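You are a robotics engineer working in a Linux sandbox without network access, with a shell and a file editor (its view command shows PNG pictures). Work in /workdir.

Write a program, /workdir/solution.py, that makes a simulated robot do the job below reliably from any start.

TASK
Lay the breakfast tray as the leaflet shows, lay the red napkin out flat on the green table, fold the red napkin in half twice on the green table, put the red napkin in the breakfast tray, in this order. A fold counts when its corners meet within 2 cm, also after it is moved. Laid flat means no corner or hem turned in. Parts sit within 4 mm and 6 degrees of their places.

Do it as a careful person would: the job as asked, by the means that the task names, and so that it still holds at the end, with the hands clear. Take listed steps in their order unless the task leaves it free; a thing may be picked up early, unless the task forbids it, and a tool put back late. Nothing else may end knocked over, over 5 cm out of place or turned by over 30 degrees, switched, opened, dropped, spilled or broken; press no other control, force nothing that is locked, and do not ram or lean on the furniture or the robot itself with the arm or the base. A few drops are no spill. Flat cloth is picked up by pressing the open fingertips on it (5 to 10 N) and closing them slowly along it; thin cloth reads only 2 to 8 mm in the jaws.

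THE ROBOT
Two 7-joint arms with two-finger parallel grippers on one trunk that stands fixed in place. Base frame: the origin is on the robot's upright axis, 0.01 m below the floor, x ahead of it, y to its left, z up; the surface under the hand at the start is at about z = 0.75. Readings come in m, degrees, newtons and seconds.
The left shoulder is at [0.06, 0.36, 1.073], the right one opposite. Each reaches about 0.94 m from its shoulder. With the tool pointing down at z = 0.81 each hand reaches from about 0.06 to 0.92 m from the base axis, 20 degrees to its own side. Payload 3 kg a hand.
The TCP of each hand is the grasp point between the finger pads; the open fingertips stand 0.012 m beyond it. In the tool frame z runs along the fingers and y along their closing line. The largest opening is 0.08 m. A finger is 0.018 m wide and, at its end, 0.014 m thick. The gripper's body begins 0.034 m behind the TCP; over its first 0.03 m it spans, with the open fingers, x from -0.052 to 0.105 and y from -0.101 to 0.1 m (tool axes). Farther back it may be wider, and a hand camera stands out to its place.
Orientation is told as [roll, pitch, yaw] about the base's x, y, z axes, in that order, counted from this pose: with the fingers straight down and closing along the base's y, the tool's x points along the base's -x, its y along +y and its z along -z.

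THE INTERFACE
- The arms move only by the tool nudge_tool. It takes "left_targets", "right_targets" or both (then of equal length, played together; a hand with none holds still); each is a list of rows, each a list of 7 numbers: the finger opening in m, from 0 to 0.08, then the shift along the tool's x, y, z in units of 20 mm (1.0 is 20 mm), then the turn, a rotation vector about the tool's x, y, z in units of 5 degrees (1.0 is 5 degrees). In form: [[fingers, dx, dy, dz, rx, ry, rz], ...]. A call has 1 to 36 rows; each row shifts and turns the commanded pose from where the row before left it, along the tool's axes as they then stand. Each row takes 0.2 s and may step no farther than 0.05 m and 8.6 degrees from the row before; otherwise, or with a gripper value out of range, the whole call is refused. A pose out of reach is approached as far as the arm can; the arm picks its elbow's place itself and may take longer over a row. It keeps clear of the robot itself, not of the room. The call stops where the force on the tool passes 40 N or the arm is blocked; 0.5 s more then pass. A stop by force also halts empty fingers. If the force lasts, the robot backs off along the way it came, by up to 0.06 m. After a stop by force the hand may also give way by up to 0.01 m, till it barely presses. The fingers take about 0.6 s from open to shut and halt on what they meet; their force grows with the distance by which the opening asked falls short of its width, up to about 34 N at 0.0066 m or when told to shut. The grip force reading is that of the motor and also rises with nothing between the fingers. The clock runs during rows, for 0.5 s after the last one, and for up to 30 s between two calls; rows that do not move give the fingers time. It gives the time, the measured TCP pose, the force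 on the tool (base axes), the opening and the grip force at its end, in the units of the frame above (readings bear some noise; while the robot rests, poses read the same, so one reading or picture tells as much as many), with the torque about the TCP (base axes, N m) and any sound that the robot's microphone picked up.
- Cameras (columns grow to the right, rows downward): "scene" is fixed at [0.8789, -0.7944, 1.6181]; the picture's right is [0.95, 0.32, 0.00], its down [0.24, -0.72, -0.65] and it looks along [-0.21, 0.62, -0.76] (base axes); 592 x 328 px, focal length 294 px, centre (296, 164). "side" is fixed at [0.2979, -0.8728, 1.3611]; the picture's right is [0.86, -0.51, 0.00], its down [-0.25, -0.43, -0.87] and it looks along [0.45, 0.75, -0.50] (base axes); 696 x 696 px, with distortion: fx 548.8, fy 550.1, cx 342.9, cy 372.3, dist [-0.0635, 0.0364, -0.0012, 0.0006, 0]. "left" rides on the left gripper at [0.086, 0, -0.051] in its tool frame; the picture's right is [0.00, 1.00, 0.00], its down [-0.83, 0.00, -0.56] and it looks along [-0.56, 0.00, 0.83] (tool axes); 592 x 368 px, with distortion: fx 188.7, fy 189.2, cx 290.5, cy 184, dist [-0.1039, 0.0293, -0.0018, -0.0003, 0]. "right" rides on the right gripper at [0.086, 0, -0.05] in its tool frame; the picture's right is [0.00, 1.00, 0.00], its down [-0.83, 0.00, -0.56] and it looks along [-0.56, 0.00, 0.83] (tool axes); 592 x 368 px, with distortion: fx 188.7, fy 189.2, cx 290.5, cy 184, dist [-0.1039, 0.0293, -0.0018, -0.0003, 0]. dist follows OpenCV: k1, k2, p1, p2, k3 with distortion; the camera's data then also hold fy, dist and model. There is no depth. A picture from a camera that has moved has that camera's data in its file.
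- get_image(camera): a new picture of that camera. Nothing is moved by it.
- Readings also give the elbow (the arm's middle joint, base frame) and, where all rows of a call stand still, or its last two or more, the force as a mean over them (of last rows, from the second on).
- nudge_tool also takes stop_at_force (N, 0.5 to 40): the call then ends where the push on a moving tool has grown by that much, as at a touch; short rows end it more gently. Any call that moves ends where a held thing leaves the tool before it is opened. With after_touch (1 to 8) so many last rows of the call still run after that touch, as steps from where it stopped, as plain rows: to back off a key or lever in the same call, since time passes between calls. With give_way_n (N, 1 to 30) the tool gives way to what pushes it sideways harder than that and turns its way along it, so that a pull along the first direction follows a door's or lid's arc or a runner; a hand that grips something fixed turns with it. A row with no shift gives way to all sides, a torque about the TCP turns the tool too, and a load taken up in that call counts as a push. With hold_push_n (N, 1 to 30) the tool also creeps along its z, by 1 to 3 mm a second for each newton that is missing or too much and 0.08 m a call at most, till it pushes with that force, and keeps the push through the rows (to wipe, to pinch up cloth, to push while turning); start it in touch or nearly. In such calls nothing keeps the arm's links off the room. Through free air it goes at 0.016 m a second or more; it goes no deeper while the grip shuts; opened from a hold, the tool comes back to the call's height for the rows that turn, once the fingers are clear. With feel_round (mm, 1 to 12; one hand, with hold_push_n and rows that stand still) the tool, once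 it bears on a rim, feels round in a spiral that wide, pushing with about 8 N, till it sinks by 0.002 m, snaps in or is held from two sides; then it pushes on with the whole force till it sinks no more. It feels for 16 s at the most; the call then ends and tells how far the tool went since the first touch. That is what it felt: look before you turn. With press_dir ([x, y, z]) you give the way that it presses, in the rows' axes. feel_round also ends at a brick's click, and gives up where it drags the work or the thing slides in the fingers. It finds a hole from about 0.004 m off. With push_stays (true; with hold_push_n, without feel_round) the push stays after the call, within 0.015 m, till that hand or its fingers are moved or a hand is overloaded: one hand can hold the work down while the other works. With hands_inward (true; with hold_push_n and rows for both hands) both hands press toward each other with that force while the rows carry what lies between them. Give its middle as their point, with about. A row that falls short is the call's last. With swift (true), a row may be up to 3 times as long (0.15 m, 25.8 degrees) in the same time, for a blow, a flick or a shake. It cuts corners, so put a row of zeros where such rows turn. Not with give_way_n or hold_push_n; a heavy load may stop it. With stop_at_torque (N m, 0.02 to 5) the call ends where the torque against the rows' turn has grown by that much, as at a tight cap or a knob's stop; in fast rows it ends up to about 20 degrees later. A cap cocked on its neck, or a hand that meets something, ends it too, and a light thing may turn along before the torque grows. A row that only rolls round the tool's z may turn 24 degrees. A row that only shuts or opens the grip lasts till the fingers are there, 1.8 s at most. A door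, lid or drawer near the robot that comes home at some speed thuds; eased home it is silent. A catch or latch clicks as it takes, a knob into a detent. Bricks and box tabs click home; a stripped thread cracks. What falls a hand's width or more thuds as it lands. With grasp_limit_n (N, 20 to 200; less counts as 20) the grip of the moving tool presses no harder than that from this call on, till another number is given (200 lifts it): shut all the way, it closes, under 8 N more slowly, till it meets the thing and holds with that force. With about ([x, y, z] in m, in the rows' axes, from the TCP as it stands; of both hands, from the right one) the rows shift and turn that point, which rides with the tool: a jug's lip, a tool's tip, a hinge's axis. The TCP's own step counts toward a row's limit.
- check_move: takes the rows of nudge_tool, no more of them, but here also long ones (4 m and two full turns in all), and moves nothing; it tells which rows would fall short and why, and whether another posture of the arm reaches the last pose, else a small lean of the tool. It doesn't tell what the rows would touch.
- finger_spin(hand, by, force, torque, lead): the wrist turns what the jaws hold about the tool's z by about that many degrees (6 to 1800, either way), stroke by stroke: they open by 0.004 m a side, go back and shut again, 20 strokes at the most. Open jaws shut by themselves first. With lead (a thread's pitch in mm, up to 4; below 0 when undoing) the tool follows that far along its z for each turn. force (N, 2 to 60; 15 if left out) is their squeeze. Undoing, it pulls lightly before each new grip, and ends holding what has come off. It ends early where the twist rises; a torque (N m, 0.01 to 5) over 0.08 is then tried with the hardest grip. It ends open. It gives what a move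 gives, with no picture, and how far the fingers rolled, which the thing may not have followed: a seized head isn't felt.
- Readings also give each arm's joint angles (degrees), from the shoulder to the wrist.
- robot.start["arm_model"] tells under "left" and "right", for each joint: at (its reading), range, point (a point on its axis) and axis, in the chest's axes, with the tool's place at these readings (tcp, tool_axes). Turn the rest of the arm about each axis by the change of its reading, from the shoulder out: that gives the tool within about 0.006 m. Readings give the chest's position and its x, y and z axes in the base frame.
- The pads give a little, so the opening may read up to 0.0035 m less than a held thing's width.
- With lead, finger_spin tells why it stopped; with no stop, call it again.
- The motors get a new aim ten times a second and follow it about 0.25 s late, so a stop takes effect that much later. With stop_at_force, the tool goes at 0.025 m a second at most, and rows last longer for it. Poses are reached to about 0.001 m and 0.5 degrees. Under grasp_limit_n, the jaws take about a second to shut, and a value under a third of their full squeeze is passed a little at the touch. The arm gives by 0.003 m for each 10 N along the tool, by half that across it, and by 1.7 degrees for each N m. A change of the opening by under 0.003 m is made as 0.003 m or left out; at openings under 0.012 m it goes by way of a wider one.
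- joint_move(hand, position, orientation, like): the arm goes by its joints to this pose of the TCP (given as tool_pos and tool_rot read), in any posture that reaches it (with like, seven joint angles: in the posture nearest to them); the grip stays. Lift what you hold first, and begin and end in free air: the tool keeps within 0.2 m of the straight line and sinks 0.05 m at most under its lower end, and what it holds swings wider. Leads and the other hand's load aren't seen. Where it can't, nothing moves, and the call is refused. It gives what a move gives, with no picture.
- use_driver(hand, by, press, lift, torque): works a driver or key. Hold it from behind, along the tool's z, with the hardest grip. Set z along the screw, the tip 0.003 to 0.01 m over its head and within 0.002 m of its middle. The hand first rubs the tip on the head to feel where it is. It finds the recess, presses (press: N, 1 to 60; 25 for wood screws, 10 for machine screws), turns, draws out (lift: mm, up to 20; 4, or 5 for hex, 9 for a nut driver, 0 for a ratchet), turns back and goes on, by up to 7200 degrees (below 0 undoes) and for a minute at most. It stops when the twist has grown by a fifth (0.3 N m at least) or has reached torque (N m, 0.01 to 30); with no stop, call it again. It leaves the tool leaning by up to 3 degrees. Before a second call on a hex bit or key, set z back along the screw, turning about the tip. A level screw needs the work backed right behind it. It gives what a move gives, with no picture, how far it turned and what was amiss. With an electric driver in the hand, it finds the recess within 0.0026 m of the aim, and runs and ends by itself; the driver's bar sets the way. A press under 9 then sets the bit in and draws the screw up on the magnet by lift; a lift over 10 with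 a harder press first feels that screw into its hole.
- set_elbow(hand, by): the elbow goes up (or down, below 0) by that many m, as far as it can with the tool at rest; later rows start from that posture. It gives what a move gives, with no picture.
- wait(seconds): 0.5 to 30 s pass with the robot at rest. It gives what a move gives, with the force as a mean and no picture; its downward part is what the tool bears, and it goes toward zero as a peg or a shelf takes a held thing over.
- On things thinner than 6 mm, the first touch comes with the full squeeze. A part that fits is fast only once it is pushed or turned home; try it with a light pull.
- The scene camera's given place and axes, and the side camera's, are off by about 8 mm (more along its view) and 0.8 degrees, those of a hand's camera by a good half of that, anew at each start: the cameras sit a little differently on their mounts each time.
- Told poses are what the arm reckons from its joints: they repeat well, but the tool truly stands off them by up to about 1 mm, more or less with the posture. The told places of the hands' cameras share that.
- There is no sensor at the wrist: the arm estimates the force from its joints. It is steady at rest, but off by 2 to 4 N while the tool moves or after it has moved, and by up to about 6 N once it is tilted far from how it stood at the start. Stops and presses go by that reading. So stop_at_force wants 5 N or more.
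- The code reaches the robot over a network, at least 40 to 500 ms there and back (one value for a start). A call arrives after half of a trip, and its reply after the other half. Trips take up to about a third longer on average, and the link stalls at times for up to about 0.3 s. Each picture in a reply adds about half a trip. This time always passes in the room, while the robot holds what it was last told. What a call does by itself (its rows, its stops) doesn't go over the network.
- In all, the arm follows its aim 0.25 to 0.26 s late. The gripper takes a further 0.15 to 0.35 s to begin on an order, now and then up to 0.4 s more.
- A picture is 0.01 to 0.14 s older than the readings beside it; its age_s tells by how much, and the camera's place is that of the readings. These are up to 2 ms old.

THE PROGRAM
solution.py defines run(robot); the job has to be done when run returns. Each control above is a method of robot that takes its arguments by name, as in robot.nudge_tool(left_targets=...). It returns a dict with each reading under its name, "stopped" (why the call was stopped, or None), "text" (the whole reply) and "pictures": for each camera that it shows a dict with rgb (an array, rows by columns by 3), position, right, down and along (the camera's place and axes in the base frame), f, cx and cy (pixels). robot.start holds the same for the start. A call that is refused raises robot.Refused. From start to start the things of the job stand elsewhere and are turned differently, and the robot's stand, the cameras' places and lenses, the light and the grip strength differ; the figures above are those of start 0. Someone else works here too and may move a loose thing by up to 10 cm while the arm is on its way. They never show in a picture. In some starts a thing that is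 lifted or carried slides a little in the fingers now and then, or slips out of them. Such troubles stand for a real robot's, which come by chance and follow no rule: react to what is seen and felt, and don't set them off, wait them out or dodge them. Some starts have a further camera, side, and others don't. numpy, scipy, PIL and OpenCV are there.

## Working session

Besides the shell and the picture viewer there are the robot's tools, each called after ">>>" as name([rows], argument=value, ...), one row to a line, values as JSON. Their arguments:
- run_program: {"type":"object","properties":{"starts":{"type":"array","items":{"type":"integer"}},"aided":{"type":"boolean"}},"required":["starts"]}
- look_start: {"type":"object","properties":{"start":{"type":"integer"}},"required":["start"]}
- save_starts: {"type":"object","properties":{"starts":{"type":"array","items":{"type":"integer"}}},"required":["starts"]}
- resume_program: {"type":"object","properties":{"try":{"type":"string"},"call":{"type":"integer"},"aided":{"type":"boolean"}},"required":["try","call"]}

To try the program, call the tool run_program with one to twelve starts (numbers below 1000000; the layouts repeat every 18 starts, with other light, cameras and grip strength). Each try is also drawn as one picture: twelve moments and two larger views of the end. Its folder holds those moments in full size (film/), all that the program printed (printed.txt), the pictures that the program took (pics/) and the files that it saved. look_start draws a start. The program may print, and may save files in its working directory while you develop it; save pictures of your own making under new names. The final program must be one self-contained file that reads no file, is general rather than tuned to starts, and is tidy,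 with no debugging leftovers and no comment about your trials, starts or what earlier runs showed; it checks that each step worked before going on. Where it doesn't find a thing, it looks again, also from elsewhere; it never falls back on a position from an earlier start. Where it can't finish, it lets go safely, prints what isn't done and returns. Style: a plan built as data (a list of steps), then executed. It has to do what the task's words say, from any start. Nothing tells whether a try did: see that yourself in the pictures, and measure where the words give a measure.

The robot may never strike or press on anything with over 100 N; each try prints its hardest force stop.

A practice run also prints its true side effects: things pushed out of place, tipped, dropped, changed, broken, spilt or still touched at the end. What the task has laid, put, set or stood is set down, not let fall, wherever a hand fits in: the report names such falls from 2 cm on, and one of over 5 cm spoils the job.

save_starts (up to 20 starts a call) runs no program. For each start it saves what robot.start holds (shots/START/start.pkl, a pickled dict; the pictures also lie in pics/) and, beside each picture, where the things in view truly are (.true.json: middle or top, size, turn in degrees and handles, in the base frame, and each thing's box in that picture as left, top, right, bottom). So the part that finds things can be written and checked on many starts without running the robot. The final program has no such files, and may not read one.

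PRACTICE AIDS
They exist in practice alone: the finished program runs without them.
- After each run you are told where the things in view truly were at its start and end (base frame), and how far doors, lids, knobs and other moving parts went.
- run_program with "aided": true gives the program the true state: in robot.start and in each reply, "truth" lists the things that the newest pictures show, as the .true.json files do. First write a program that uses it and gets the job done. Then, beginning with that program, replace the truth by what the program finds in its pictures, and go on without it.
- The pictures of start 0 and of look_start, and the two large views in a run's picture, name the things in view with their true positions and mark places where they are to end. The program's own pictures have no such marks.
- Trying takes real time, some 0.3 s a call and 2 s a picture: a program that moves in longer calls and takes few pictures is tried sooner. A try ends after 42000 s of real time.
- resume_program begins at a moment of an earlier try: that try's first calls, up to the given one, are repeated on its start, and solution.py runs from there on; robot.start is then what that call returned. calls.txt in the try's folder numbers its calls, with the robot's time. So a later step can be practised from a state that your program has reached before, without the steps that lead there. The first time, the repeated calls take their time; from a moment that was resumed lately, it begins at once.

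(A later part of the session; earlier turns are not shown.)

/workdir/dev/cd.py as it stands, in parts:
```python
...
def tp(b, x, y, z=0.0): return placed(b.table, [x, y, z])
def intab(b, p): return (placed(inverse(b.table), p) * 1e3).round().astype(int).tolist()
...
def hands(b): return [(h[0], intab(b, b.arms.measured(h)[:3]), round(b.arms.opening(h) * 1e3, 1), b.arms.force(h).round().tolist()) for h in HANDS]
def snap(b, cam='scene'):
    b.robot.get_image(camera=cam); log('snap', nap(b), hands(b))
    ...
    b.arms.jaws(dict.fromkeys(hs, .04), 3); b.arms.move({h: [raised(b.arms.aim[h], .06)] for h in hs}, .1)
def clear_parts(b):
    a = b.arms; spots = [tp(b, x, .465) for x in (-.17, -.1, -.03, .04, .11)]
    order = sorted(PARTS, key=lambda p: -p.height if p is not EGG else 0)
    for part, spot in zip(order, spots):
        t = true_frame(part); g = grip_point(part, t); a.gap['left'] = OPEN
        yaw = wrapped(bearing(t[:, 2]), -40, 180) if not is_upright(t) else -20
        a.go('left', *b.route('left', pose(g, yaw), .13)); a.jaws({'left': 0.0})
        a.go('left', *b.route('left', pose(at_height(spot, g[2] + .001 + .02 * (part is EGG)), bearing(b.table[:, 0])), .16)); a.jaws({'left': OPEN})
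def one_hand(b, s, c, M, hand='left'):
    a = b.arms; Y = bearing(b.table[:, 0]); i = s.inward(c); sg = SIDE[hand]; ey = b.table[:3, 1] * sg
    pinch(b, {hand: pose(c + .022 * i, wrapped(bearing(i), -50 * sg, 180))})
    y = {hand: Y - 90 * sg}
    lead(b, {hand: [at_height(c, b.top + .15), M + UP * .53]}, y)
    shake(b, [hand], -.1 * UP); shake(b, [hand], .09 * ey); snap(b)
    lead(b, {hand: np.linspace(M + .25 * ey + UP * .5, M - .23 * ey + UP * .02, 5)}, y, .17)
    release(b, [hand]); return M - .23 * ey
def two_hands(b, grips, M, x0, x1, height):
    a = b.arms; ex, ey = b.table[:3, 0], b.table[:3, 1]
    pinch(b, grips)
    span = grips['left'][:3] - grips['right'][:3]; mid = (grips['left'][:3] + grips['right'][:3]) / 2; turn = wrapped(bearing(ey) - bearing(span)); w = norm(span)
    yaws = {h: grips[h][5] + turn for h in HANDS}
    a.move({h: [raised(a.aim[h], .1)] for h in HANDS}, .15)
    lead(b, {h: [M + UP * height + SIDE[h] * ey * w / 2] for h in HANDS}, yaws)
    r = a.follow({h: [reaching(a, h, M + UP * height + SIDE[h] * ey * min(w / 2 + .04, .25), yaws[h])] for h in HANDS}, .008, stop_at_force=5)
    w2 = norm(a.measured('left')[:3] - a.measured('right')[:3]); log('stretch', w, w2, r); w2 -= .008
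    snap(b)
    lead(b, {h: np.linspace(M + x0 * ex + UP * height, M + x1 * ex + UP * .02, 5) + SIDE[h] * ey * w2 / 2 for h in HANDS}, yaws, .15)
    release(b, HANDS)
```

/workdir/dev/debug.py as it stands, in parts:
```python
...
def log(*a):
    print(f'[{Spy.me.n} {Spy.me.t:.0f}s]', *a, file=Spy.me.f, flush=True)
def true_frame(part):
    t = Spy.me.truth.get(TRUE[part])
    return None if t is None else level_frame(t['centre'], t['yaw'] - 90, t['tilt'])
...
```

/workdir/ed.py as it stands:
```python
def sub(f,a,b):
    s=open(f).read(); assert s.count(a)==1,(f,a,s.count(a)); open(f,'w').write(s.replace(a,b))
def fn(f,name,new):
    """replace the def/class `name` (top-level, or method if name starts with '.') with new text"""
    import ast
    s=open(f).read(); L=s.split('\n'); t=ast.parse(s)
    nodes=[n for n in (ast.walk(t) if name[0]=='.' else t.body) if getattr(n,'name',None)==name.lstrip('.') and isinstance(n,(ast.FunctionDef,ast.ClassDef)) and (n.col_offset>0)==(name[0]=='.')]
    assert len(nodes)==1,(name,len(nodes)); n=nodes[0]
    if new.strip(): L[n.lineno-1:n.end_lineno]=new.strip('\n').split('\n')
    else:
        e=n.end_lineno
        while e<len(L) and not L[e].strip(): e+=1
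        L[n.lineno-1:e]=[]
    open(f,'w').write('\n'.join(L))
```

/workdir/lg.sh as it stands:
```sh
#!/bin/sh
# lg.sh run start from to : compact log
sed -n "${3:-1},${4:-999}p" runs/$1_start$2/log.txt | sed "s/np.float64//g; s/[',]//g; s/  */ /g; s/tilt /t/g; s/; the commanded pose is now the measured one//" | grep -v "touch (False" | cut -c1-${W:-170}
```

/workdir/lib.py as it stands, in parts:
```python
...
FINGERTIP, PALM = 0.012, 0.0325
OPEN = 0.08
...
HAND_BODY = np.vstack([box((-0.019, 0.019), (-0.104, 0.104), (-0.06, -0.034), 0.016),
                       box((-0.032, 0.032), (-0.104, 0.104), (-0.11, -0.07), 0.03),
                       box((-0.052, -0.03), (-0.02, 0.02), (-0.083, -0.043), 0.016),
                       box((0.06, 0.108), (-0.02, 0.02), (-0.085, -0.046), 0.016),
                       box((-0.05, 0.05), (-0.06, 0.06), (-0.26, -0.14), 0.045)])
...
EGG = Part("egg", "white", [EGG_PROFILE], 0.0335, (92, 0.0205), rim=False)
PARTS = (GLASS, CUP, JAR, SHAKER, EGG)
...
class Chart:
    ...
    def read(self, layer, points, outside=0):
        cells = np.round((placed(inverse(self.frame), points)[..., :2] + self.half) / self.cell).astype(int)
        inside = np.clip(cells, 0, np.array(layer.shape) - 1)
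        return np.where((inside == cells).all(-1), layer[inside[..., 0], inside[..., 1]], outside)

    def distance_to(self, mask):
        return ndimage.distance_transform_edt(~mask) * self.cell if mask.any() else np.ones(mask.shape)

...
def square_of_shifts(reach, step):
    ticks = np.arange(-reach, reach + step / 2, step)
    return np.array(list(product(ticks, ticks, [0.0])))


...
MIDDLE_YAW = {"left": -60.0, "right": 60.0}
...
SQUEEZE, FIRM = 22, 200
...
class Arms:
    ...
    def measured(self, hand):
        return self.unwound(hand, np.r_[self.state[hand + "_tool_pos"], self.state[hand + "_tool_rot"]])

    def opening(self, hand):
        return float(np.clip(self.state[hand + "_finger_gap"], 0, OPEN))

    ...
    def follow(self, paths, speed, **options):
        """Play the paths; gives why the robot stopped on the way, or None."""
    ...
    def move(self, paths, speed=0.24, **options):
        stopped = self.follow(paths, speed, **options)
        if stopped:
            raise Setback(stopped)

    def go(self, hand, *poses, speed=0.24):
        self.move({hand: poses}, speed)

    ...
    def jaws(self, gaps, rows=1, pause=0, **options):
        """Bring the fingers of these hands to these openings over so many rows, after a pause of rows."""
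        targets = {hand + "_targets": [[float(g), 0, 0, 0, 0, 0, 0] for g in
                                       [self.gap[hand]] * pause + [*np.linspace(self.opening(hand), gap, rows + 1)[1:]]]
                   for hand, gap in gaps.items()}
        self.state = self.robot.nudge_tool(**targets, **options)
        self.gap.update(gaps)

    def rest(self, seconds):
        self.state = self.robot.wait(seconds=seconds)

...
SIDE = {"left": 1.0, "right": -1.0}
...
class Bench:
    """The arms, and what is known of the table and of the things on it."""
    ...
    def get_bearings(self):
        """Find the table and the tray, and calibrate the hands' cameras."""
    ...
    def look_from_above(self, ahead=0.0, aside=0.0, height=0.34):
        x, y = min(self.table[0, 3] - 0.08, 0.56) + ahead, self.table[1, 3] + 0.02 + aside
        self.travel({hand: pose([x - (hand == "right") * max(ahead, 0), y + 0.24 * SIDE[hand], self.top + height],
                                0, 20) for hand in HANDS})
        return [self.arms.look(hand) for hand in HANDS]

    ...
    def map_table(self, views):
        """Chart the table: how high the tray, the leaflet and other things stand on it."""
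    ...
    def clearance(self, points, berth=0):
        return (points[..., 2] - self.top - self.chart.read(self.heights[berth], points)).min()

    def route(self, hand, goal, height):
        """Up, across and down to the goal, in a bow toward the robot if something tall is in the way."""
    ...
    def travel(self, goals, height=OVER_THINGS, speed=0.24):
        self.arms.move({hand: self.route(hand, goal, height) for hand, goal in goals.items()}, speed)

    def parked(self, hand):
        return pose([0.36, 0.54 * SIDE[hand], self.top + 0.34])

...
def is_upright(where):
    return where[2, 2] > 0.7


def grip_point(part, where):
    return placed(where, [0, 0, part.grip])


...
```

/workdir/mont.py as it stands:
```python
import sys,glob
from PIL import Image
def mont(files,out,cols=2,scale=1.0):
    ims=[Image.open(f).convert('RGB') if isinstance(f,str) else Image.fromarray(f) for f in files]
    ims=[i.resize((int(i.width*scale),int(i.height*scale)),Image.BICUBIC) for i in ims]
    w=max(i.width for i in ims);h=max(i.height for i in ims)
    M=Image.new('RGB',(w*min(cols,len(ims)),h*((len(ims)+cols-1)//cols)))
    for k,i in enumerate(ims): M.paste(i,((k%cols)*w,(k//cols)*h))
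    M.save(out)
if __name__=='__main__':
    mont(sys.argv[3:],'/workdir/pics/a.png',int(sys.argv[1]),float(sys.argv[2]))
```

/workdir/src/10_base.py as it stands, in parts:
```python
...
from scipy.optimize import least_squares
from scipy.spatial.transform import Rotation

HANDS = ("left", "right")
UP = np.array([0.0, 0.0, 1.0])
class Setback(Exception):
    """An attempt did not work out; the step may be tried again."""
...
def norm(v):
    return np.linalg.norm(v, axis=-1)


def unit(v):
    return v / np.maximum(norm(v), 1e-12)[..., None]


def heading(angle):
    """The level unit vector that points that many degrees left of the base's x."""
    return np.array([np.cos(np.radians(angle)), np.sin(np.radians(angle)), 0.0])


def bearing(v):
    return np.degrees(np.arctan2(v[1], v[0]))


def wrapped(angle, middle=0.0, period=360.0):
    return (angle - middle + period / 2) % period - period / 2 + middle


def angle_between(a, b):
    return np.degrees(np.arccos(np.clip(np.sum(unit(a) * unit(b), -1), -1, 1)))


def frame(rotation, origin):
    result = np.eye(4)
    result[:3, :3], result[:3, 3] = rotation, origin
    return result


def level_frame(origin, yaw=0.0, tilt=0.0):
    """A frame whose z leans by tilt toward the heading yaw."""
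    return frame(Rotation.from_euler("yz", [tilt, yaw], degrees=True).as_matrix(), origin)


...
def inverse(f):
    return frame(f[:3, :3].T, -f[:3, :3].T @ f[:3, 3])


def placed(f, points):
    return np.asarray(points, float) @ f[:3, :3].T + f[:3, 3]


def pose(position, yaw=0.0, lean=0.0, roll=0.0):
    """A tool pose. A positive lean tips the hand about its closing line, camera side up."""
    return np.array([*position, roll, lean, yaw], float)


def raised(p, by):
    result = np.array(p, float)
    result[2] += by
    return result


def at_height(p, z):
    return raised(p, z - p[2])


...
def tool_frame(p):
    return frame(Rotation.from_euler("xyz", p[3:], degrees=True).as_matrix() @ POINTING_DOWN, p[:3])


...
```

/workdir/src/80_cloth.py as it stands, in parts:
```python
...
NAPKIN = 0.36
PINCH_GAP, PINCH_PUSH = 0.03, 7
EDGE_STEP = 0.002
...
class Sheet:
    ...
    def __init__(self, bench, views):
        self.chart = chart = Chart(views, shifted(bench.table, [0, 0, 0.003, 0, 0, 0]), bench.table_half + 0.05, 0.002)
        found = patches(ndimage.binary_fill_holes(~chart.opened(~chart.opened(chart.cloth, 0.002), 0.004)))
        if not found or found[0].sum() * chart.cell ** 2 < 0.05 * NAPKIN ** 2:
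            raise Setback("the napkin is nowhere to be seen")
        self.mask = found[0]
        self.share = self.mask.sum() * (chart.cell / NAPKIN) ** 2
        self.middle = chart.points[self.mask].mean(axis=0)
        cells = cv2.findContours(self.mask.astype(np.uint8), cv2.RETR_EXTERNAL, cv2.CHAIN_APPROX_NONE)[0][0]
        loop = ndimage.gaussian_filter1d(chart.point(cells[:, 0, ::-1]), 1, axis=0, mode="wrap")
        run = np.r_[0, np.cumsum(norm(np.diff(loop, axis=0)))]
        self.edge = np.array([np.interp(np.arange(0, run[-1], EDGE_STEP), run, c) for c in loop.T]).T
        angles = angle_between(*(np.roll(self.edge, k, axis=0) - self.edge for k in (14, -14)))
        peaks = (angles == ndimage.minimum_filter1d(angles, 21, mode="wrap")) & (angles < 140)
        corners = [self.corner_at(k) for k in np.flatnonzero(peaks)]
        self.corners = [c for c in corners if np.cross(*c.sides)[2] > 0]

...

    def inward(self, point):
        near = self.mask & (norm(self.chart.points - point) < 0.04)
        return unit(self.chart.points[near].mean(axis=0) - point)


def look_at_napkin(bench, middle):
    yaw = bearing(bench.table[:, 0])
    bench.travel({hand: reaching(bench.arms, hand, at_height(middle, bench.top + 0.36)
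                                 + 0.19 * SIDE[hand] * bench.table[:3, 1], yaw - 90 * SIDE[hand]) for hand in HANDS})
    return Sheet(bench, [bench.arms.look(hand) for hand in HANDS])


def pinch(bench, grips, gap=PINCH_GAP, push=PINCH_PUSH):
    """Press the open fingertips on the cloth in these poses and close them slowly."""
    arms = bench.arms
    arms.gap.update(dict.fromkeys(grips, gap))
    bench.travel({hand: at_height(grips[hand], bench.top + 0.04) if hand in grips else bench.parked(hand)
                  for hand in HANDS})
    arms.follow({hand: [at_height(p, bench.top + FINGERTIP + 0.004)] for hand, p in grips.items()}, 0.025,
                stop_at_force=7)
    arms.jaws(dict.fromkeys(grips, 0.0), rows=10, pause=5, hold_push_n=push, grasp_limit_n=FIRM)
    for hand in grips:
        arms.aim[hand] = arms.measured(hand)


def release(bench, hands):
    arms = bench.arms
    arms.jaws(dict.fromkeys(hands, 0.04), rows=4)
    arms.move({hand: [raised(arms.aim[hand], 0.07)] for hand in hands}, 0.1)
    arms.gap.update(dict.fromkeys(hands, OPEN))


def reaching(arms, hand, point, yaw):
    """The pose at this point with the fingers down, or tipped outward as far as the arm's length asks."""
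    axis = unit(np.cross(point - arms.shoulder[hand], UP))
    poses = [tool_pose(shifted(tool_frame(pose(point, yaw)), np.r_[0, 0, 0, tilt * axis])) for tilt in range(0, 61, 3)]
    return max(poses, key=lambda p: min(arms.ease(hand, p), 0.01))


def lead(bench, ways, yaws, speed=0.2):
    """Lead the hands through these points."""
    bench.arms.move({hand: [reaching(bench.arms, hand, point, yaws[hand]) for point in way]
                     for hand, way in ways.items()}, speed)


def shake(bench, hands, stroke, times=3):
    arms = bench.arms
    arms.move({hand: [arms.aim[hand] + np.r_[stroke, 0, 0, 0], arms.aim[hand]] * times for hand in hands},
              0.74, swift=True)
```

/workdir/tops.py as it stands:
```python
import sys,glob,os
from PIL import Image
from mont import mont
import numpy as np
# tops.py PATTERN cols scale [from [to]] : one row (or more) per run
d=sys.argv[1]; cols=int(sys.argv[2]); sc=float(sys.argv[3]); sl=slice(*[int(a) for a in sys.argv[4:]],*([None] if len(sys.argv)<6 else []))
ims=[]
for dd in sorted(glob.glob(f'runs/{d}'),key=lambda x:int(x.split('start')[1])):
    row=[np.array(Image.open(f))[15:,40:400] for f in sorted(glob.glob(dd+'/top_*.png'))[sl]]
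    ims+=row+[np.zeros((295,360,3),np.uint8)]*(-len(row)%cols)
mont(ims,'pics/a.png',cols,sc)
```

```bash
cd /workdir
python - <<'E'
from ed import *
f='src/80_cloth.py'
sub(f,'PINCH_GAP, PINCH_PUSH = 0.03, 7','PINCH_GAP, PINCH_PUSH = 0.04, 8')
sub(f,'(angles < 140)','(angles < 150)')
sub(f,'''        self.middle = chart.points''','''        self.depth = chart.distance_to(~self.mask)
        self.middle = chart.points''')
sub(f,'''    def inward(self, point):''','''    def pinch_site(self, point, yaw, gap=PINCH_GAP, margin=0.007):
        """The place nearest to the point where both open fingertips stand on the cloth, or None."""
        sites = point + square_of_shifts(0.072, 0.003)
        tips = sites[:, None] + np.outer([-1, 0, 1], (gap / 2 + 0.007) * heading(yaw + 90))
        sites = sites[self.chart.read(self.depth, tips).min(axis=1) > margin]
        return sites[norm(sites - point).argmin()] if len(sites) else None

    def inward(self, point):''')
fn(f,'pinch','''
def pinch(bench, grips, gap=PINCH_GAP, push=PINCH_PUSH):
    """Press the open fingertips on the cloth in these poses and close them slowly."""
    arms = bench.arms
    arms.gap.update(dict.fromkeys(grips, gap))
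    arms.move({hand: [reaching(arms, hand, at_height(arms.aim[hand][:3], bench.top + 0.3), p[5])]
               for hand, p in grips.items()})
    bench.travel({hand: raised(grips[hand], 0.04) if hand in grips else bench.parked(hand) for hand in HANDS})
    arms.follow({hand: [raised(p, 0.004)] for hand, p in grips.items()}, 0.025, stop_at_force=7)
    arms.jaws(dict.fromkeys(grips, 0.0), rows=10, pause=7, hold_push_n=push, grasp_limit_n=FIRM)
    for hand in grips:
        arms.aim[hand] = arms.measured(hand)
    arms.follow({hand: [raised(arms.aim[hand], 0.03)] for hand in grips}, 0.05)
''')
open(f,'a').write('''

def carried(p, motion):
    """The tool pose after a level motion, given as a frame."""
    return np.r_[placed(motion, p[:3]), p[3:5], p[5] + bearing(motion[:, 0])]


def pinches(bench, sheet, hand, point, motion):
    """The poses in which the hand can pinch the cloth by this point and take it through the motion."""
    options = []
    for yaw in MIDDLE_YAW[hand] + np.arange(-165, 166, 15):
        site = sheet.pinch_site(point, yaw)
        if site is None or abs(yaw + bearing(motion[:, 0]) - MIDDLE_YAW[hand]) > 170:
            continue
        for lean in (0, 15, -15, 30, -30):
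            grip = pose(at_height(site, bench.top + FINGERTIP), yaw, lean)
            ease = min(bench.arms.ease(hand, p) for p in (grip, carried(grip, motion)))
            if ease > 0 and all(bench.clearance(placed(tool_frame(p), HAND_BODY), 1) > 0.005
                                for p in (grip, carried(grip, motion))):
                options.append((norm(site - point) + abs(lean) / 2000 + abs(yaw - MIDDLE_YAW[hand]) / 20000, grip))
                break
    return options


def hands_fit(arms, left, right):
    """Whether in these poses the hands keep clear of each other and of the other one's arm."""
    bodies = [placed(tool_frame(p), HAND_BODY[::3]) for p in (left, right)]
    limbs = [np.linspace(arms.shoulder[hand][:2], p[:2], 12) for hand, p in zip(HANDS, (left, right))]
    return cdist(*bodies).min() > 0.035 and cdist(*limbs).min() > 0.14


def pinch_pair(bench, sheet, points, motion):
    """The best poses for the two hands to pinch the cloth by these points, or None."""
    options = [pinches(bench, sheet, hand, point, motion) for hand, point in zip(HANDS, points)]
    for (_, left), (_, right) in sorted(product(*options), key=lambda pair: pair[0][0] + pair[1][0]):
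        if hands_fit(bench.arms, left, right):
            return {"left": left, "right": right}
    return None
''')
sub('src/10_base.py','from scipy.spatial.transform','from scipy.spatial.distance import cdist\nfrom scipy.spatial.transform')
fn('dev/cd.py','clear_parts','''
def clear_parts(b):
    a = b.arms; spots = [tp(b, x, .465) for x in (-.17, -.1, -.03, .04, .11)]
    order = sorted(PARTS, key=lambda p: -p.height if p is not EGG else 0)
    for part, spot in zip(order, spots):
        t = true_frame(part); g = grip_point(part, t); a.gap['left'] = OPEN
        yaw = wrapped(bearing(t[:, 2]), -40, 180) if not is_upright(t) else -20
        try:
            a.go('left', *b.route('left', pose(g, yaw), .13)); a.jaws({'left': 0.0})
            a.go('left', *b.route('left', reaching(a, 'left', at_height(spot, g[2] + .001 + .02 * (part is EGG)), bearing(b.table[:, 0])), .16))
        except Setback as e: log('clear', e)
        a.jaws({'left': OPEN})
    b.map_table(b.look_from_above())
''')
fn('dev/cd.py','two_hands','''
def squareness(c): return np.exp(-((c.angle - 90) / 15) ** 2 - (c.bluntness / .005) ** 2)
def pair_score(c, d):
    L = norm(c.point - d.point)
    return sum(squareness(p) * (1 + 2 * np.exp(-(angle_between(p.sides, q.point - p.point).min() / 18) ** 2)) for p, q in ((c, d), (d, c))) + 4 * min(L, .36) / .36
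def two_hands(b, grips, motion, body, M, height=.42):
    a = b.arms; ex, ey = b.table[:3, 0], b.table[:3, 1]
    pinch(b, grips)
    if min(a.opening(h) for h in HANDS) < .0007: raise Setback('missed')
    end = {h: carried(grips[h], motion) for h in HANDS}; yaws = {h: end[h][5] for h in HANDS}
    w = norm(end['left'][:3] - end['right'][:3])
    a.move({h: [reaching(a, h, at_height(a.aim[h][:3], b.top + .3), a.aim[h][5])] for h in HANDS})
    mid = sum(a.aim[h][:3] for h in HANDS) / 2; b0 = bearing(a.aim['left'][:3] - a.aim['right'][:3]); turn = wrapped(bearing(ey) - b0)
    yaws = {h: grips[h][5] + turn for h in HANDS}
    a.move({h: [reaching(a, h, mid + t * (M + UP * height - mid) + SIDE[h] * heading(b0 + t * turn) * w / 2, grips[h][5] + t * turn) for t in np.linspace(0, 1, 6)[1:]] for h in HANDS})
    shake(b, HANDS, -.08 * UP, 2)
    r = a.follow({h: [reaching(a, h, M + UP * height + SIDE[h] * ey * .24, yaws[h])] for h in HANDS}, .008, stop_at_force=5)
    w2 = norm(a.measured('left')[:3] - a.measured('right')[:3]); log('stretch', round(w, 3), round(w2, 3), hands(b)); w2 -= .012
    lead(b, {h: [M + UP * height + SIDE[h] * ey * w2 / 2] for h in HANDS}, yaws)
    shake(b, HANDS, -.09 * ex, 2); a.rest(1)
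    snap(b)
    lead(b, {h: np.vstack([M + .22 * body * ex + UP * height, np.linspace(M + .2 * body * ex + UP * .33, M - .17 * body * ex + UP * .016, 5)]) + SIDE[h] * ey * w2 / 2 for h in HANDS}, yaws, .15)
    release(b, HANDS)
    return [a.aim[h][:3] for h in HANDS]
''')
E
cat > dev/x.py <<'E'
@spied
def run(robot):
    b = Bench(robot); b.get_bearings(); clear_parts(b)
    a = b.arms; Y = bearing(b.table[:, 0]); M = tp(b, -.14, .1); ex, ey = b.table[:3, 0], b.table[:3, 1]
    last = []
    for k in range(8):
        s = look_at_napkin(b, M)
        log([(intab(b, c.point)[:2], round(c.angle), round(c.bluntness * 1e3)) for c in s.corners if c.angle < 115])
        if s.share > .95: break
        try:
            def score(p): return pair_score(*p) - 2 * any(max(norm((np.array(l) - c.point)[:, :2]).min() for c in p) < .06 for l in last) + .3 * unit(p[0].point - p[1].point) @ ey
            for c, d in sorted(((c, d) for c in s.corners for d in s.corners if norm(c.point - d.point) > .18 and unit(c.point - d.point) @ ey > -.35), key=score, reverse=True)[:12]:
                n = bearing(c.point - d.point) - 90; mid = (c.point + d.point) / 2; off = (s.middle - mid) @ heading(n); body = 1 if off > -.02 else -1
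                motion = level_frame(M - .18 * body * ex, Y) @ inverse(level_frame(at_height(mid, b.top), n))
                grips = pinch_pair(b, s, (c.point, d.point), motion)
                if grips:
                    log('two', intab(b, c.point), intab(b, d.point), body, [g[4:].tolist() for g in grips.values()], round(n)); last.append([c.point, d.point])
                    last = [two_hands(b, grips, motion, body, M)]; break
            else:
                log('one'); one_hand(b, s, min(s.corners, key=lambda c: c.angle).point, M); last = []
        except Setback as e:
            log('FAIL', e); a.follow({h: [reaching(a, h, at_height(a.aim[h][:3], b.top + .04), a.aim[h][5])] for h in HANDS}, .2); release(b, HANDS)
    else: look_at_napkin(b, M)
E
./build.sh dev/debug.py dev/cd.py dev/x.py && python -c "import solution" && cat rv.py | head -40
```

```text
"""load a run's pictures as Views: R=Run(folder); R.view(n) with n the spy's call number"""
import pickle,glob,os,numpy as np,cv2
from PIL import Image
import lib
from lib import *
from mont import mont
class Run:
    def __init__(s,d):
        s.d=d; s.D=D=pickle.load(open(d+'/data.pkl','rb'))
        files=sorted([f for f in glob.glob(d+'/pics/*.png') if not os.path.basename(f).startswith('000_')],key=lambda f:int(os.path.basename(f).split('_')[0]))
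        ks=sorted(D['pics']); files=files[-len(ks):]
        s.file=dict(zip(ks,files)); s.pics=D['pics']
        s.mount={}
        for h,(t,e) in D['mount'].items(): s.mount[h]=Mount(t); s.mount[h].error=e
        s.table,s.half,s.tray=D['table'],D['half'],D['tray']
    def view(s,n):
        p=dict(s.pics[n]); c=p['cam']; assert c in s.file[n],(c,s.file[n])
        p['rgb']=np.array(Image.open(s.file[n]).convert('RGB'))
        return View(p,s.mount.get(c),float(np.clip(p['read'].get(c+'_finger_gap',.08),0,.08)))
    def truth(s,n): return s.pics[n]['truth']
    def true(s,n,part):
        t=s.truth(n).get(TRUE[part]); return None if t is None else level_frame(t['centre'],t['yaw']-90,t['tilt'])
def draw(v,items,centre=None,half=60,S=5):
    im=v.rgb.astype(np.uint8)
    if centre is None: x0=y0=0; 
    else:
        c=v.project(np.array(centre)); x0=int(np.clip(c[0]-half,0,im.shape[1]-2*half)); y0=int(np.clip(c[1]-half,0,im.shape[0]-2*half)); im=im[y0:y0+2*half,x0:x0+2*half]
    im=cv2.resize(im,None,fx=S,fy=S,interpolation=cv2.INTER_CUBIC)
    for it in items:
        if len(it)==3: shape,where,col=it; P=placed(where,shape(placed(inverse(where),v.eye)).points)
        else: P,col=it
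        for p in v.project(np.array(P,float)): cv2.circle(im,(int((p[0]-x0+.5)*S),int((p[1]-y0+.5)*S)),2,col,-1)
    return im
class FakeArms(Arms):
    def __init__(s):
        s.shoulder={'left':np.array([.06,.36,1.073]),'right':np.array([.06,-.36,1.073])}
def bench_of(R,views):
    b=Bench.__new__(Bench); b.arms=FakeArms(); b.table,b.table_half,b.tray=R.table,R.half,R.tray; b.parts={}; b.map_table(views); return b
def chart_pic(b):
    c=b.chart; im=np.zeros(c.bare.shape+(3,),np.uint8); im[c.bare]=(60,140,60); im[c.closest["foreign"]]+=np.uint8(70); im[c.cloth]=(200,40,40); im[b.on_tray]=(150,100,50); im[b.tall]=(60,60,255)
```

>>> run_program(starts=[3,8,12,4], aided=true)

```text
start 3: the program ran to its end; ended at 347 s after 141 calls; force stops 5, the hardest at 71 N; side effects: none; picture: runs/015_start3/film.png
truly, at the start (base frame, m): blue juice glass middle [0.718, 0.259, 0.786], turned -34.0 degrees; white egg cup middle [0.408, 0.208, 0.771], turned -177.0 degrees; small honey jar middle [0.521, 0.165, 0.768], turned 128.0 degrees; salt shaker middle [0.303, 0.174, 0.777], turned 156.0 degrees; white egg middle [0.591, 0.225, 0.765], turned -167.0 degrees; red napkin middle [0.551, -0.111, 0.767], its own corners [[0.526, 0.005, 0.765], [0.463, -0.12, 0.748], [0.529, -0.16, 0.769], [0.643, -0.103, 0.745]], 26% lying open; green table top [0.6, -0.063, 0.745], turned -87.0 degrees; breakfast tray top [0.432, -0.397, 0.751], turned -87.0 degrees; breakfast tray leaflet middle [0.792, -0.306, 0.877], turned -89.0 degrees; breakfast tray middle [0.466, -0.395, 0.754], turned -87.0 degrees
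truly, at the end (base frame, m): blue juice glass middle [0.411, 0.392, 0.786], turned -13.0 degrees; white egg cup middle [0.551, 0.397, 0.771], turned -155.0 degrees; small honey jar middle [0.622, 0.4, 0.768], turned 151.0 degrees; salt shaker middle [0.481, 0.394, 0.777], turned 178.0 degrees; white egg middle [0.697, 0.403, 0.765], turned -88.0 degrees; red napkin middle [0.372, -0.025, 0.752], its own corners [[0.323, 0.036, 0.745], [0.544, -0.014, 0.747], [0.317, 0.196, 0.745], [0.487, -0.109, 0.751]], 40% lying open; green table top [0.6, -0.063, 0.745], turned -87.0 degrees; breakfast tray top [0.432, -0.397, 0.751], turned -87.0 degrees; egg rest middle [0.331, 0.334, 0.752], turned -87.0 degrees; breakfast tray middle [0.466, -0.395, 0.754], turned -87.0 degrees; breakfast tray leaflet middle [0.792, -0.306, 0.877], turned -89.0 degrees

start 8: the program ran to its end; ended at 208 s after 98 calls; force stops 1, the hardest at 46 N; side effects: none; picture: runs/015_start8/film.png
truly, at the start (base frame, m): blue juice glass middle [0.684, 0.289, 0.785], turned -95.0 degrees; white egg cup middle [0.555, 0.289, 0.77], turned -84.0 degrees; small honey jar middle [0.484, 0.188, 0.767], turned -155.0 degrees; salt shaker middle [0.777, 0.237, 0.776], turned 175.0 degrees; white egg middle [0.412, 0.022, 0.764], turned 4.0 degrees; red napkin middle [0.546, -0.047, 0.766], its own corners [[0.501, 0.039, 0.745], [0.456, -0.044, 0.751], [0.526, -0.077, 0.787], [0.648, -0.014, 0.745]], 27% lying open; green table top [0.648, -0.122, 0.744], turned -95.0 degrees; breakfast tray top [0.435, -0.429, 0.75], turned -95.0 degrees; breakfast tray middle [0.469, -0.432, 0.753], turned -95.0 degrees; egg rest middle [0.435, 0.309, 0.751], turned -95.0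 degrees; breakfast tray leaflet middle [0.852, -0.369, 0.877], turned -97.0 degrees
truly, at the end (base frame, m): blue juice glass middle [0.524, 0.355, 0.785], turned -80.0 degrees; white egg cup middle [0.663, 0.343, 0.77], turned -69.0 degrees; small honey jar middle [0.733, 0.336, 0.767], turned -141.0 degrees; salt shaker middle [0.598, 0.352, 0.776], turned -172.0 degrees; white egg middle [0.797, 0.331, 0.764], turned 84.0 degrees; red napkin middle [0.548, -0.008, 0.745], its own corners [[0.37, 0.185, 0.75], [0.734, 0.163, 0.745], [0.725, -0.196, 0.745], [0.362, -0.186, 0.745]], 99% lying open; green table top [0.648, -0.122, 0.744], turned -95.0 degrees; breakfast tray top [0.435, -0.429, 0.75], turned -95.0 degrees; egg rest middle [0.435, 0.309, 0.751], turned -95.0 degrees; breakfast tray middle [0.469, -0.432, 0.753], turned -95.0 degrees

start 12: the program ran to its end; ended at 159 s after 76 calls; force stops 1, the hardest at 62 N; side effects: none; picture: runs/015_start12/film.png
truly, at the start (base frame, m): blue juice glass middle [0.415, 0.173, 0.777], turned 135.0 degrees; white egg cup middle [0.519, 0.329, 0.762], turned 177.0 degrees; small honey jar middle [0.582, 0.159, 0.759], turned 178.0 degrees; salt shaker middle [0.357, 0.264, 0.768], turned 96.0 degrees; white egg middle [0.713, 0.264, 0.756], turned -61.0 degrees; red napkin middle [0.472, 0.002, 0.757], its own corners [[0.479, 0.105, 0.747], [0.388, 0.028, 0.74], [0.431, -0.035, 0.774], [0.567, 0.044, 0.742]], 24% lying open; green table top [0.615, -0.044, 0.736], turned -86.0 degrees; breakfast tray top [0.452, -0.38, 0.742], turned -86.0 degrees; breakfast tray middle [0.486, -0.378, 0.745], turned -86.0 degrees; breakfast tray leaflet middle [0.82, -0.263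, 0.869], turned -85.0 degrees; egg rest middle [0.338, 0.349, 0.743], turned -86.0 degrees
truly, at the end (base frame, m): blue juice glass middle [0.418, 0.408, 0.777], turned 158.0 degrees; white egg cup middle [0.558, 0.416, 0.762], turned -160.0 degrees; small honey jar middle [0.629, 0.42, 0.759], turned -159.0 degrees; salt shaker middle [0.489, 0.412, 0.768], turned 120.0 degrees; white egg middle [0.704, 0.425, 0.756], turned -87.0 degrees; red napkin middle [0.358, 0.066, 0.744], its own corners [[0.302, 0.293, 0.742], [0.393, 0.138, 0.737], [0.309, -0.047, 0.755], [0.572, 0.038, 0.741]], 55% lying open; green table top [0.615, -0.044, 0.736], turned -86.0 degrees; breakfast tray top [0.452, -0.38, 0.742], turned -86.0 degrees; egg rest middle [0.338, 0.349, 0.743], turned -86.0 degrees; breakfast tray leaflet middle [0.82, -0.263, 0.869], turned -85.0 degrees; breakfast tray middle [0.486, -0.378, 0.745], turned -86.0 degrees
                                                                              ~~~~~~~^^^^^^^^^^
  File "solution.py", line 1236, in release
    arms.move({hand: [raised(arms.aim[hand], 0.07)] for hand in hands}, 0.1)
    ~~~~~~~~~^^^^^^^^^^^^^^^^^^^^^^^^^^^^^^^^^^^^^^^^^^^^^^^^^^^^^^^^^^^^^^^
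  File "solution.py", line 699, in move
    raise Setback(stopped)
<run_path>.Setback: the arm fell short

start 4: the program ran to its end; ended at 60 s after 32 calls; force stops 1, the hardest at 52 N; side effects: rs egg on the floor; picture: runs/015_start4/film.png
truly, at the start (base frame, m): blue juice glass middle [0.539, 0.211, 0.773], turned -38.0 degrees; white egg cup middle [0.732, 0.215, 0.758], turned -127.0 degrees; small honey jar middle [0.532, 0.292, 0.755], turned -101.0 degrees; salt shaker middle [0.619, 0.324, 0.764], turned -69.0 degrees; white egg middle [0.762, 0.307, 0.752], turned -45.0 degrees; red napkin middle [0.632, -0.028, 0.754], its own corners [[0.583, 0.066, 0.733], [0.535, -0.026, 0.741], [0.603, -0.159, 0.733], [0.708, 0.007, 0.733]], 28% lying open; green table top [0.744, -0.025, 0.732], turned -96.0 degrees; breakfast tray top [0.527, -0.329, 0.738], turned -96.0 degrees; egg rest middle [0.538, 0.409, 0.739], turned -96.0 degrees; breakfast tray middle [0.561, -0.333, 0.741], turned -96.0 degrees; breakfast tray leaflet middle [0.937, -0.257, 0.865], turned -94.0 degrees
truly, at the end (base frame, m): blue juice glass middle [0.625, 0.422, 0.773], turned 0.0 degrees; white egg cup middle [0.765, 0.435, 0.758], turned -114.0 degrees; small honey jar middle [0.837, 0.431, 0.755], turned -87.0 degrees; salt shaker middle [0.619, 0.324, 0.764], turned -69.0 degrees; white egg middle [0.94, 0.514, 0.498], turned 88.0 degrees; red napkin middle [0.632, -0.028, 0.754], its own corners [[0.583, 0.066, 0.733], [0.535, -0.026, 0.741], [0.603, -0.159, 0.733], [0.708, 0.007, 0.733]], 28% lying open; green table top [0.744, -0.025, 0.732], turned -96.0 degrees; breakfast tray top [0.527, -0.329, 0.738], turned -96.0 degrees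; breakfast tray middle [0.561, -0.333, 0.741], turned -96.0 degrees; egg rest middle [0.538, 0.409, 0.739], turned -96.0 degrees

                            ^^^^^^^^^^^^^^^^^^^^^^^^^^
  File "solution.py", line 840, in travel
    self.arms.move({hand: self.route(hand, goal, height) for hand, goal in goals.items()}, speed)
    ~~~~~~~~~~~~~~^^^^^^^^^^^^^^^^^^^^^^^^^^^^^^^^^^^^^^^^^^^^^^^^^^^^^^^^^^^^^^^^^^^^^^^^^^^^^^^
  File "solution.py", line 699, in move
    raise Setback(stopped)
<run_path>.Setback: the arm fell short
```

```bash
cd /workdir && for s in 8 12 3; do echo == $s; W=150 ./lg.sh 015 $s | grep -E "pinch|!|two|one|stretch|FAIL" | grep -v None| sed 's/\.0//g'; done; python tops.py '015_*' 5 0.85
```

```text
== 8
[40 69s] two [-126 155 3] [-9 -36 3] 1 [[0 -90] [0 135]] 26
[45 84s] pinch [(l [-144 129 43] 3 [1 -0 -0]) (r [-2 -9 39] 1.9 [0 1 -0])]
[49 95s] stretch 0.198 0.259 [(l [-140 228 421] 3 [1 -4 -2]) (r [-140 -31 420] 1.9 [-0 4 0])]
[59 113s] two [-322 303 3] [-312 -43 3] 1 [[0 -75] [0 45]] -4
[64 132s] pinch [(l [-293 285 42] 1.9 [1 0 -1]) (r [-292 -27 42] 2.2 [-1 0 -1])]
[68 141s] stretch 0.311 0.346 [(l [-140 274 418] 1.9 [0 -3 -1]) (r [-141 -71 419] 2.2 [-1 2 1])]
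[78 166s] two [-45 215 3] [-140 -139 3] -1 [[0 -60] [0 60]] -20
[82 180s] ! nudge_tool [stopped in row 16 (left hand): the held thing left the tool]
[83 181s] pinch [(l [-72 192 44] 1.9 [0 0 -1]) (r [-168 -116 43] 1.9 [-1 -0 -1])]
[87 188s] stretch 0.326 0.331 [(l [-140 265 419] 1.9 [-0 -3 -0]) (r [-140 -66 420] 1.9 [-0 3 0])]
[92 200s] ! nudge_tool [stops so far: 1 the hardest at 46 N stopped in row 32 (left hand): the force on the tool passed its limit at 46 N (the reading
[92 200s] FAIL stopped in row 32 (left hand): the force on the tool passed its limit at 46 N (the readings are from after the stop)
[93 201s] ! nudge_tool [stops so far: 1 the hardest at 46 N]
[94 203s] ! nudge_tool [stops so far: 1 the hardest at 46 N]
[95 205s] ! nudge_tool [stops so far: 1 the hardest at 46 N]
[96 208s] ! nudge_tool [stops so far: 1 the hardest at 46 N]
== 12
[40 66s] two [-242 67 3] [-93 -50 3] 1 [[0 -45] [0 90]] 56
[42 71s] ! nudge_tool [left hand out of reach approached as far as the arm can: row 9 (row 9: the arm would meet the other arm; short by 009 m and 0
[42 71s] SETBACK in pinch the arm fell short
[42 71s] FAIL the arm fell short
[48 79s] two [-207 142 3] [-182 -43 3] 1 [[0 -75] [0 105]] 11
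[53 98s] pinch [(l [-191 115 42] 2.9 [-1 0 -1]) (r [-151 -30 41] 2.3 [2 1 -1])]
[58 114s] stretch 0.149 0.281 [(l [-140 240 420] 2.7 [-0 -4 -1]) (r [-142 -40 420] 2.3 [2 4 -2])]
[68 139s] two [-293 346 3] [-46 93 3] -1 [[30 -30] [0 45]] 48
[72 150s] ! nudge_tool [stops so far: 1 the hardest at 62 N stopped in row 8 (left hand): the force on the tool passed its limit at 62 N (the readings
[73 152s] ! nudge_tool [stops so far: 1 the hardest at 62 N]
[73 152s] pinch [(l [-295 312 47] 0 [-1 -2 -2]) (r [-70 115 43] 0 [1 1 -3])]
[73 152s] FAIL missed
[74 156s] ! nudge_tool [left hand out of reach approached as far as the arm can: row 10 (row 10: joint 5 7 at its end (1 is at the shoulder); short by
[75 158s] ! nudge_tool [stops so far: 1 the hardest at 62 N]
[76 159s] ! nudge_tool ["left hand out of reach approached as far as the arm can: row 1 (row 1: the arm would meet the robots body; short by 014 m a
 last = [two_hands(b grips motion body M)]; break
 File "solution.py" line 1422 in two_hands
 log(FAIL e); a.follow({h: [reaching(a h at_height(a.aim[h][:3] b.top + 4) a.aim[h][5])] for h in HANDS} .2); release(b HANDS)
== 3
[40 76s] one
[45 98s] pinch [(l [-79 -28 44] 2.4 [0 2 -0]) (r [-259 -463 341] 79.9 [1 1 2])]
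[55 134s] two [-221 165 3] [-61 -78 3] -1 [[0 15] [0 0]] 36
[60 152s] pinch [(l [-211 136 42] 0 [2 1 0]) (r [-85 -64 42] 1.7 [-1 0 -2])]
[60 152s] FAIL missed
[66 160s] two [-226 167 3] [-116 -118 3] 1 [[15 15] [0 135]] 23
[71 181s] pinch [(l [-215 139 43] 2 [2 -0 -1]) (r [-118 -97 42] 2.9 [-1 0 -1])]
[75 191s] stretch 0.256 0.276 [(l [-140 239 420] 2 [2 -1 -1]) (r [-139 -37 419] 2.9 [-1 3 -0])]
[80 204s] ! nudge_tool [stops so far: 1 the hardest at 53 N stopped in row 32 (left hand): the force on the tool passed its limit at 53 N (the reading
[80 204s] FAIL stopped in row 32 (left hand): the force on the tool passed its limit at 53 N (the readings are from after the stop)
[81 205s] ! nudge_tool [stops so far: 1 the hardest at 53 N]
[82 207s] ! nudge_tool [stops so far: 1 the hardest at 53 N]
[83 209s] ! nudge_tool [stops so far: 1 the hardest at 53 N]
[84 212s] ! nudge_tool [stops so far: 1 the hardest at 53 N]
[86 212s] two [-326 245 3] [-59 86 3] -1 [[15 0] [0 60]] 62
[87 216s] ! nudge_tool [stops so far: 1 the hardest at 53 N]
[88 220s] ! nudge_tool [stops so far: 1 the hardest at 53 N]
[89 222s] ! nudge_tool [stops so far: 1 the hardest at 53 N]
[90 224s] ! nudge_tool [stops so far: 2 the hardest at 55 N stopped in row 6 (left hand): the force on the tool passed its limit at 55 N (the readings
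[91 226s] ! nudge_tool [stops so far: 2 the hardest at 55 N]
[91 226s] pinch [(l [-318 211 47] 0 [1 1 -1]) (r [-93 98 44] 0 [1 -1 -0])]
[91 226s] FAIL missed
[92 228s] ! nudge_tool [stops so far: 2 the hardest at 55 N]
[93 230s] ! nudge_tool [stops so far: 2 the hardest at 55 N]
[94 231s] ! nudge_tool [stops so far: 2 the hardest at 55 N]
[95 235s] ! nudge_tool [stops so far: 2 the hardest at 55 N]
[97 235s] two [-327 259 3] [-326 -49 3] 1 [[15 0] [0 60]] 2
[98 239s] ! nudge_tool [stops so far: 2 the hardest at 55 N]
[99 242s] ! nudge_tool [stops so far: 2 the hardest at 55 N]
[100 245s] ! nudge_tool [stops so far: 2 the hardest at 55 N]
[101 247s] ! nudge_tool [stops so far: 3 the hardest at 71 N stopped in row 5 (left hand): the force on the tool passed its limit at 71 N (the reading
[102 249s] ! nudge_tool [stops so far: 3 the hardest at 71 N]
[102 249s] pinch [(l [-322 225 47] 0 [2 1 1]) (r [-298 -25 46] 0 [-1 -0 1])]
[102 249s] FAIL missed
[103 250s] ! nudge_tool [stops so far: 3 the hardest at 71 N]
[104 252s] ! nudge_tool [stops so far: 3 the hardest at 71 N]
[105 254s] ! nudge_tool [stops so far: 3 the hardest at 71 N]
[106 258s] ! nudge_tool [stops so far: 3 the hardest at 71 N]
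[108 258s] two [-58 85 3] [-323 -47 3] -1 [[0 -15] [0 -45]] -61
[109 263s] ! nudge_tool [stops so far: 3 the hardest at 71 N]
[110 267s] ! nudge_tool [stops so far: 3 the hardest at 71 N]
[111 269s] ! nudge_tool [stops so far: 3 the hardest at 71 N]
[112 276s] ! nudge_tool [stops so far: 3 the hardest at 71 N]
[113 278s] ! nudge_tool [stops so far: 3 the hardest at 71 N]
[113 278s] pinch [(l [-91 69 40] 0 [0 -0 0]) (r [-297 -22 43] 2 [1 -1 1])]
[113 278s] FAIL missed
[114 279s] ! nudge_tool [stops so far: 3 the hardest at 71 N]
[115 286s] ! nudge_tool [stops so far: 3 the hardest at 71 N]
[116 288s] ! nudge_tool [stops so far: 3 the hardest at 71 N]
[117 293s] ! nudge_tool [stops so far: 3 the hardest at 71 N]
[119 293s] two [-298 261 3] [-221 -64 3] 1 [[15 -15] [15 90]] 16
[120 296s] ! nudge_tool [stops so far: 3 the hardest at 71 N]
[121 300s] ! nudge_tool [stops so far: 3 the hardest at 71 N]
[122 302s] ! nudge_tool [stops so far: 3 the hardest at 71 N]
[123 306s] ! nudge_tool [stops so far: 4 the hardest at 71 N stopped in row 11 (left hand): the force on the tool passed its limit at 48 N (the readin
[124 308s] ! nudge_tool [stops so far: 4 the hardest at 71 N]
[124 308s] pinch [(l [-289 234 47] 0 [2 2 -0]) (r [-231 -48 46] 2 [0 -1 1])]
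[124 308s] FAIL missed
[125 309s] ! nudge_tool [stops so far: 4 the hardest at 71 N]
[126 311s] ! nudge_tool [stops so far: 4 the hardest at 71 N]
[127 313s] ! nudge_tool [stops so far: 4 the hardest at 71 N]
[128 316s] ! nudge_tool [stops so far: 4 the hardest at 71 N]
[130 316s] two [-300 257 3] [-139 -37 3] 1 [[15 -15] [15 135]] 31
[131 320s] ! nudge_tool [stops so far: 4 the hardest at 71 N]
[132 322s] ! nudge_tool [stops so far: 4 the hardest at 71 N]
[133 325s] ! nudge_tool [stops so far: 4 the hardest at 71 N]
[134 330s] ! nudge_tool [stops so far: 5 the hardest at 71 N stopped in row 17 (left hand): the force on the tool passed its limit at 63 N (the readin
[135 331s] ! nudge_tool [stops so far: 5 the hardest at 71 N]
[135 331s] pinch [(l [-292 223 47] 0 [2 1 -2]) (r [-152 -20 46] 2.7 [-1 -0 -0])]
[135 331s] FAIL missed
[136 333s] ! nudge_tool [stops so far: 5 the hardest at 71 N]
[137 340s] ! nudge_tool [stops so far: 5 the hardest at 71 N]
[138 342s] ! nudge_tool [stops so far: 5 the hardest at 71 N]
[139 346s] ! nudge_tool [stops so far: 5 the hardest at 71 N]
```

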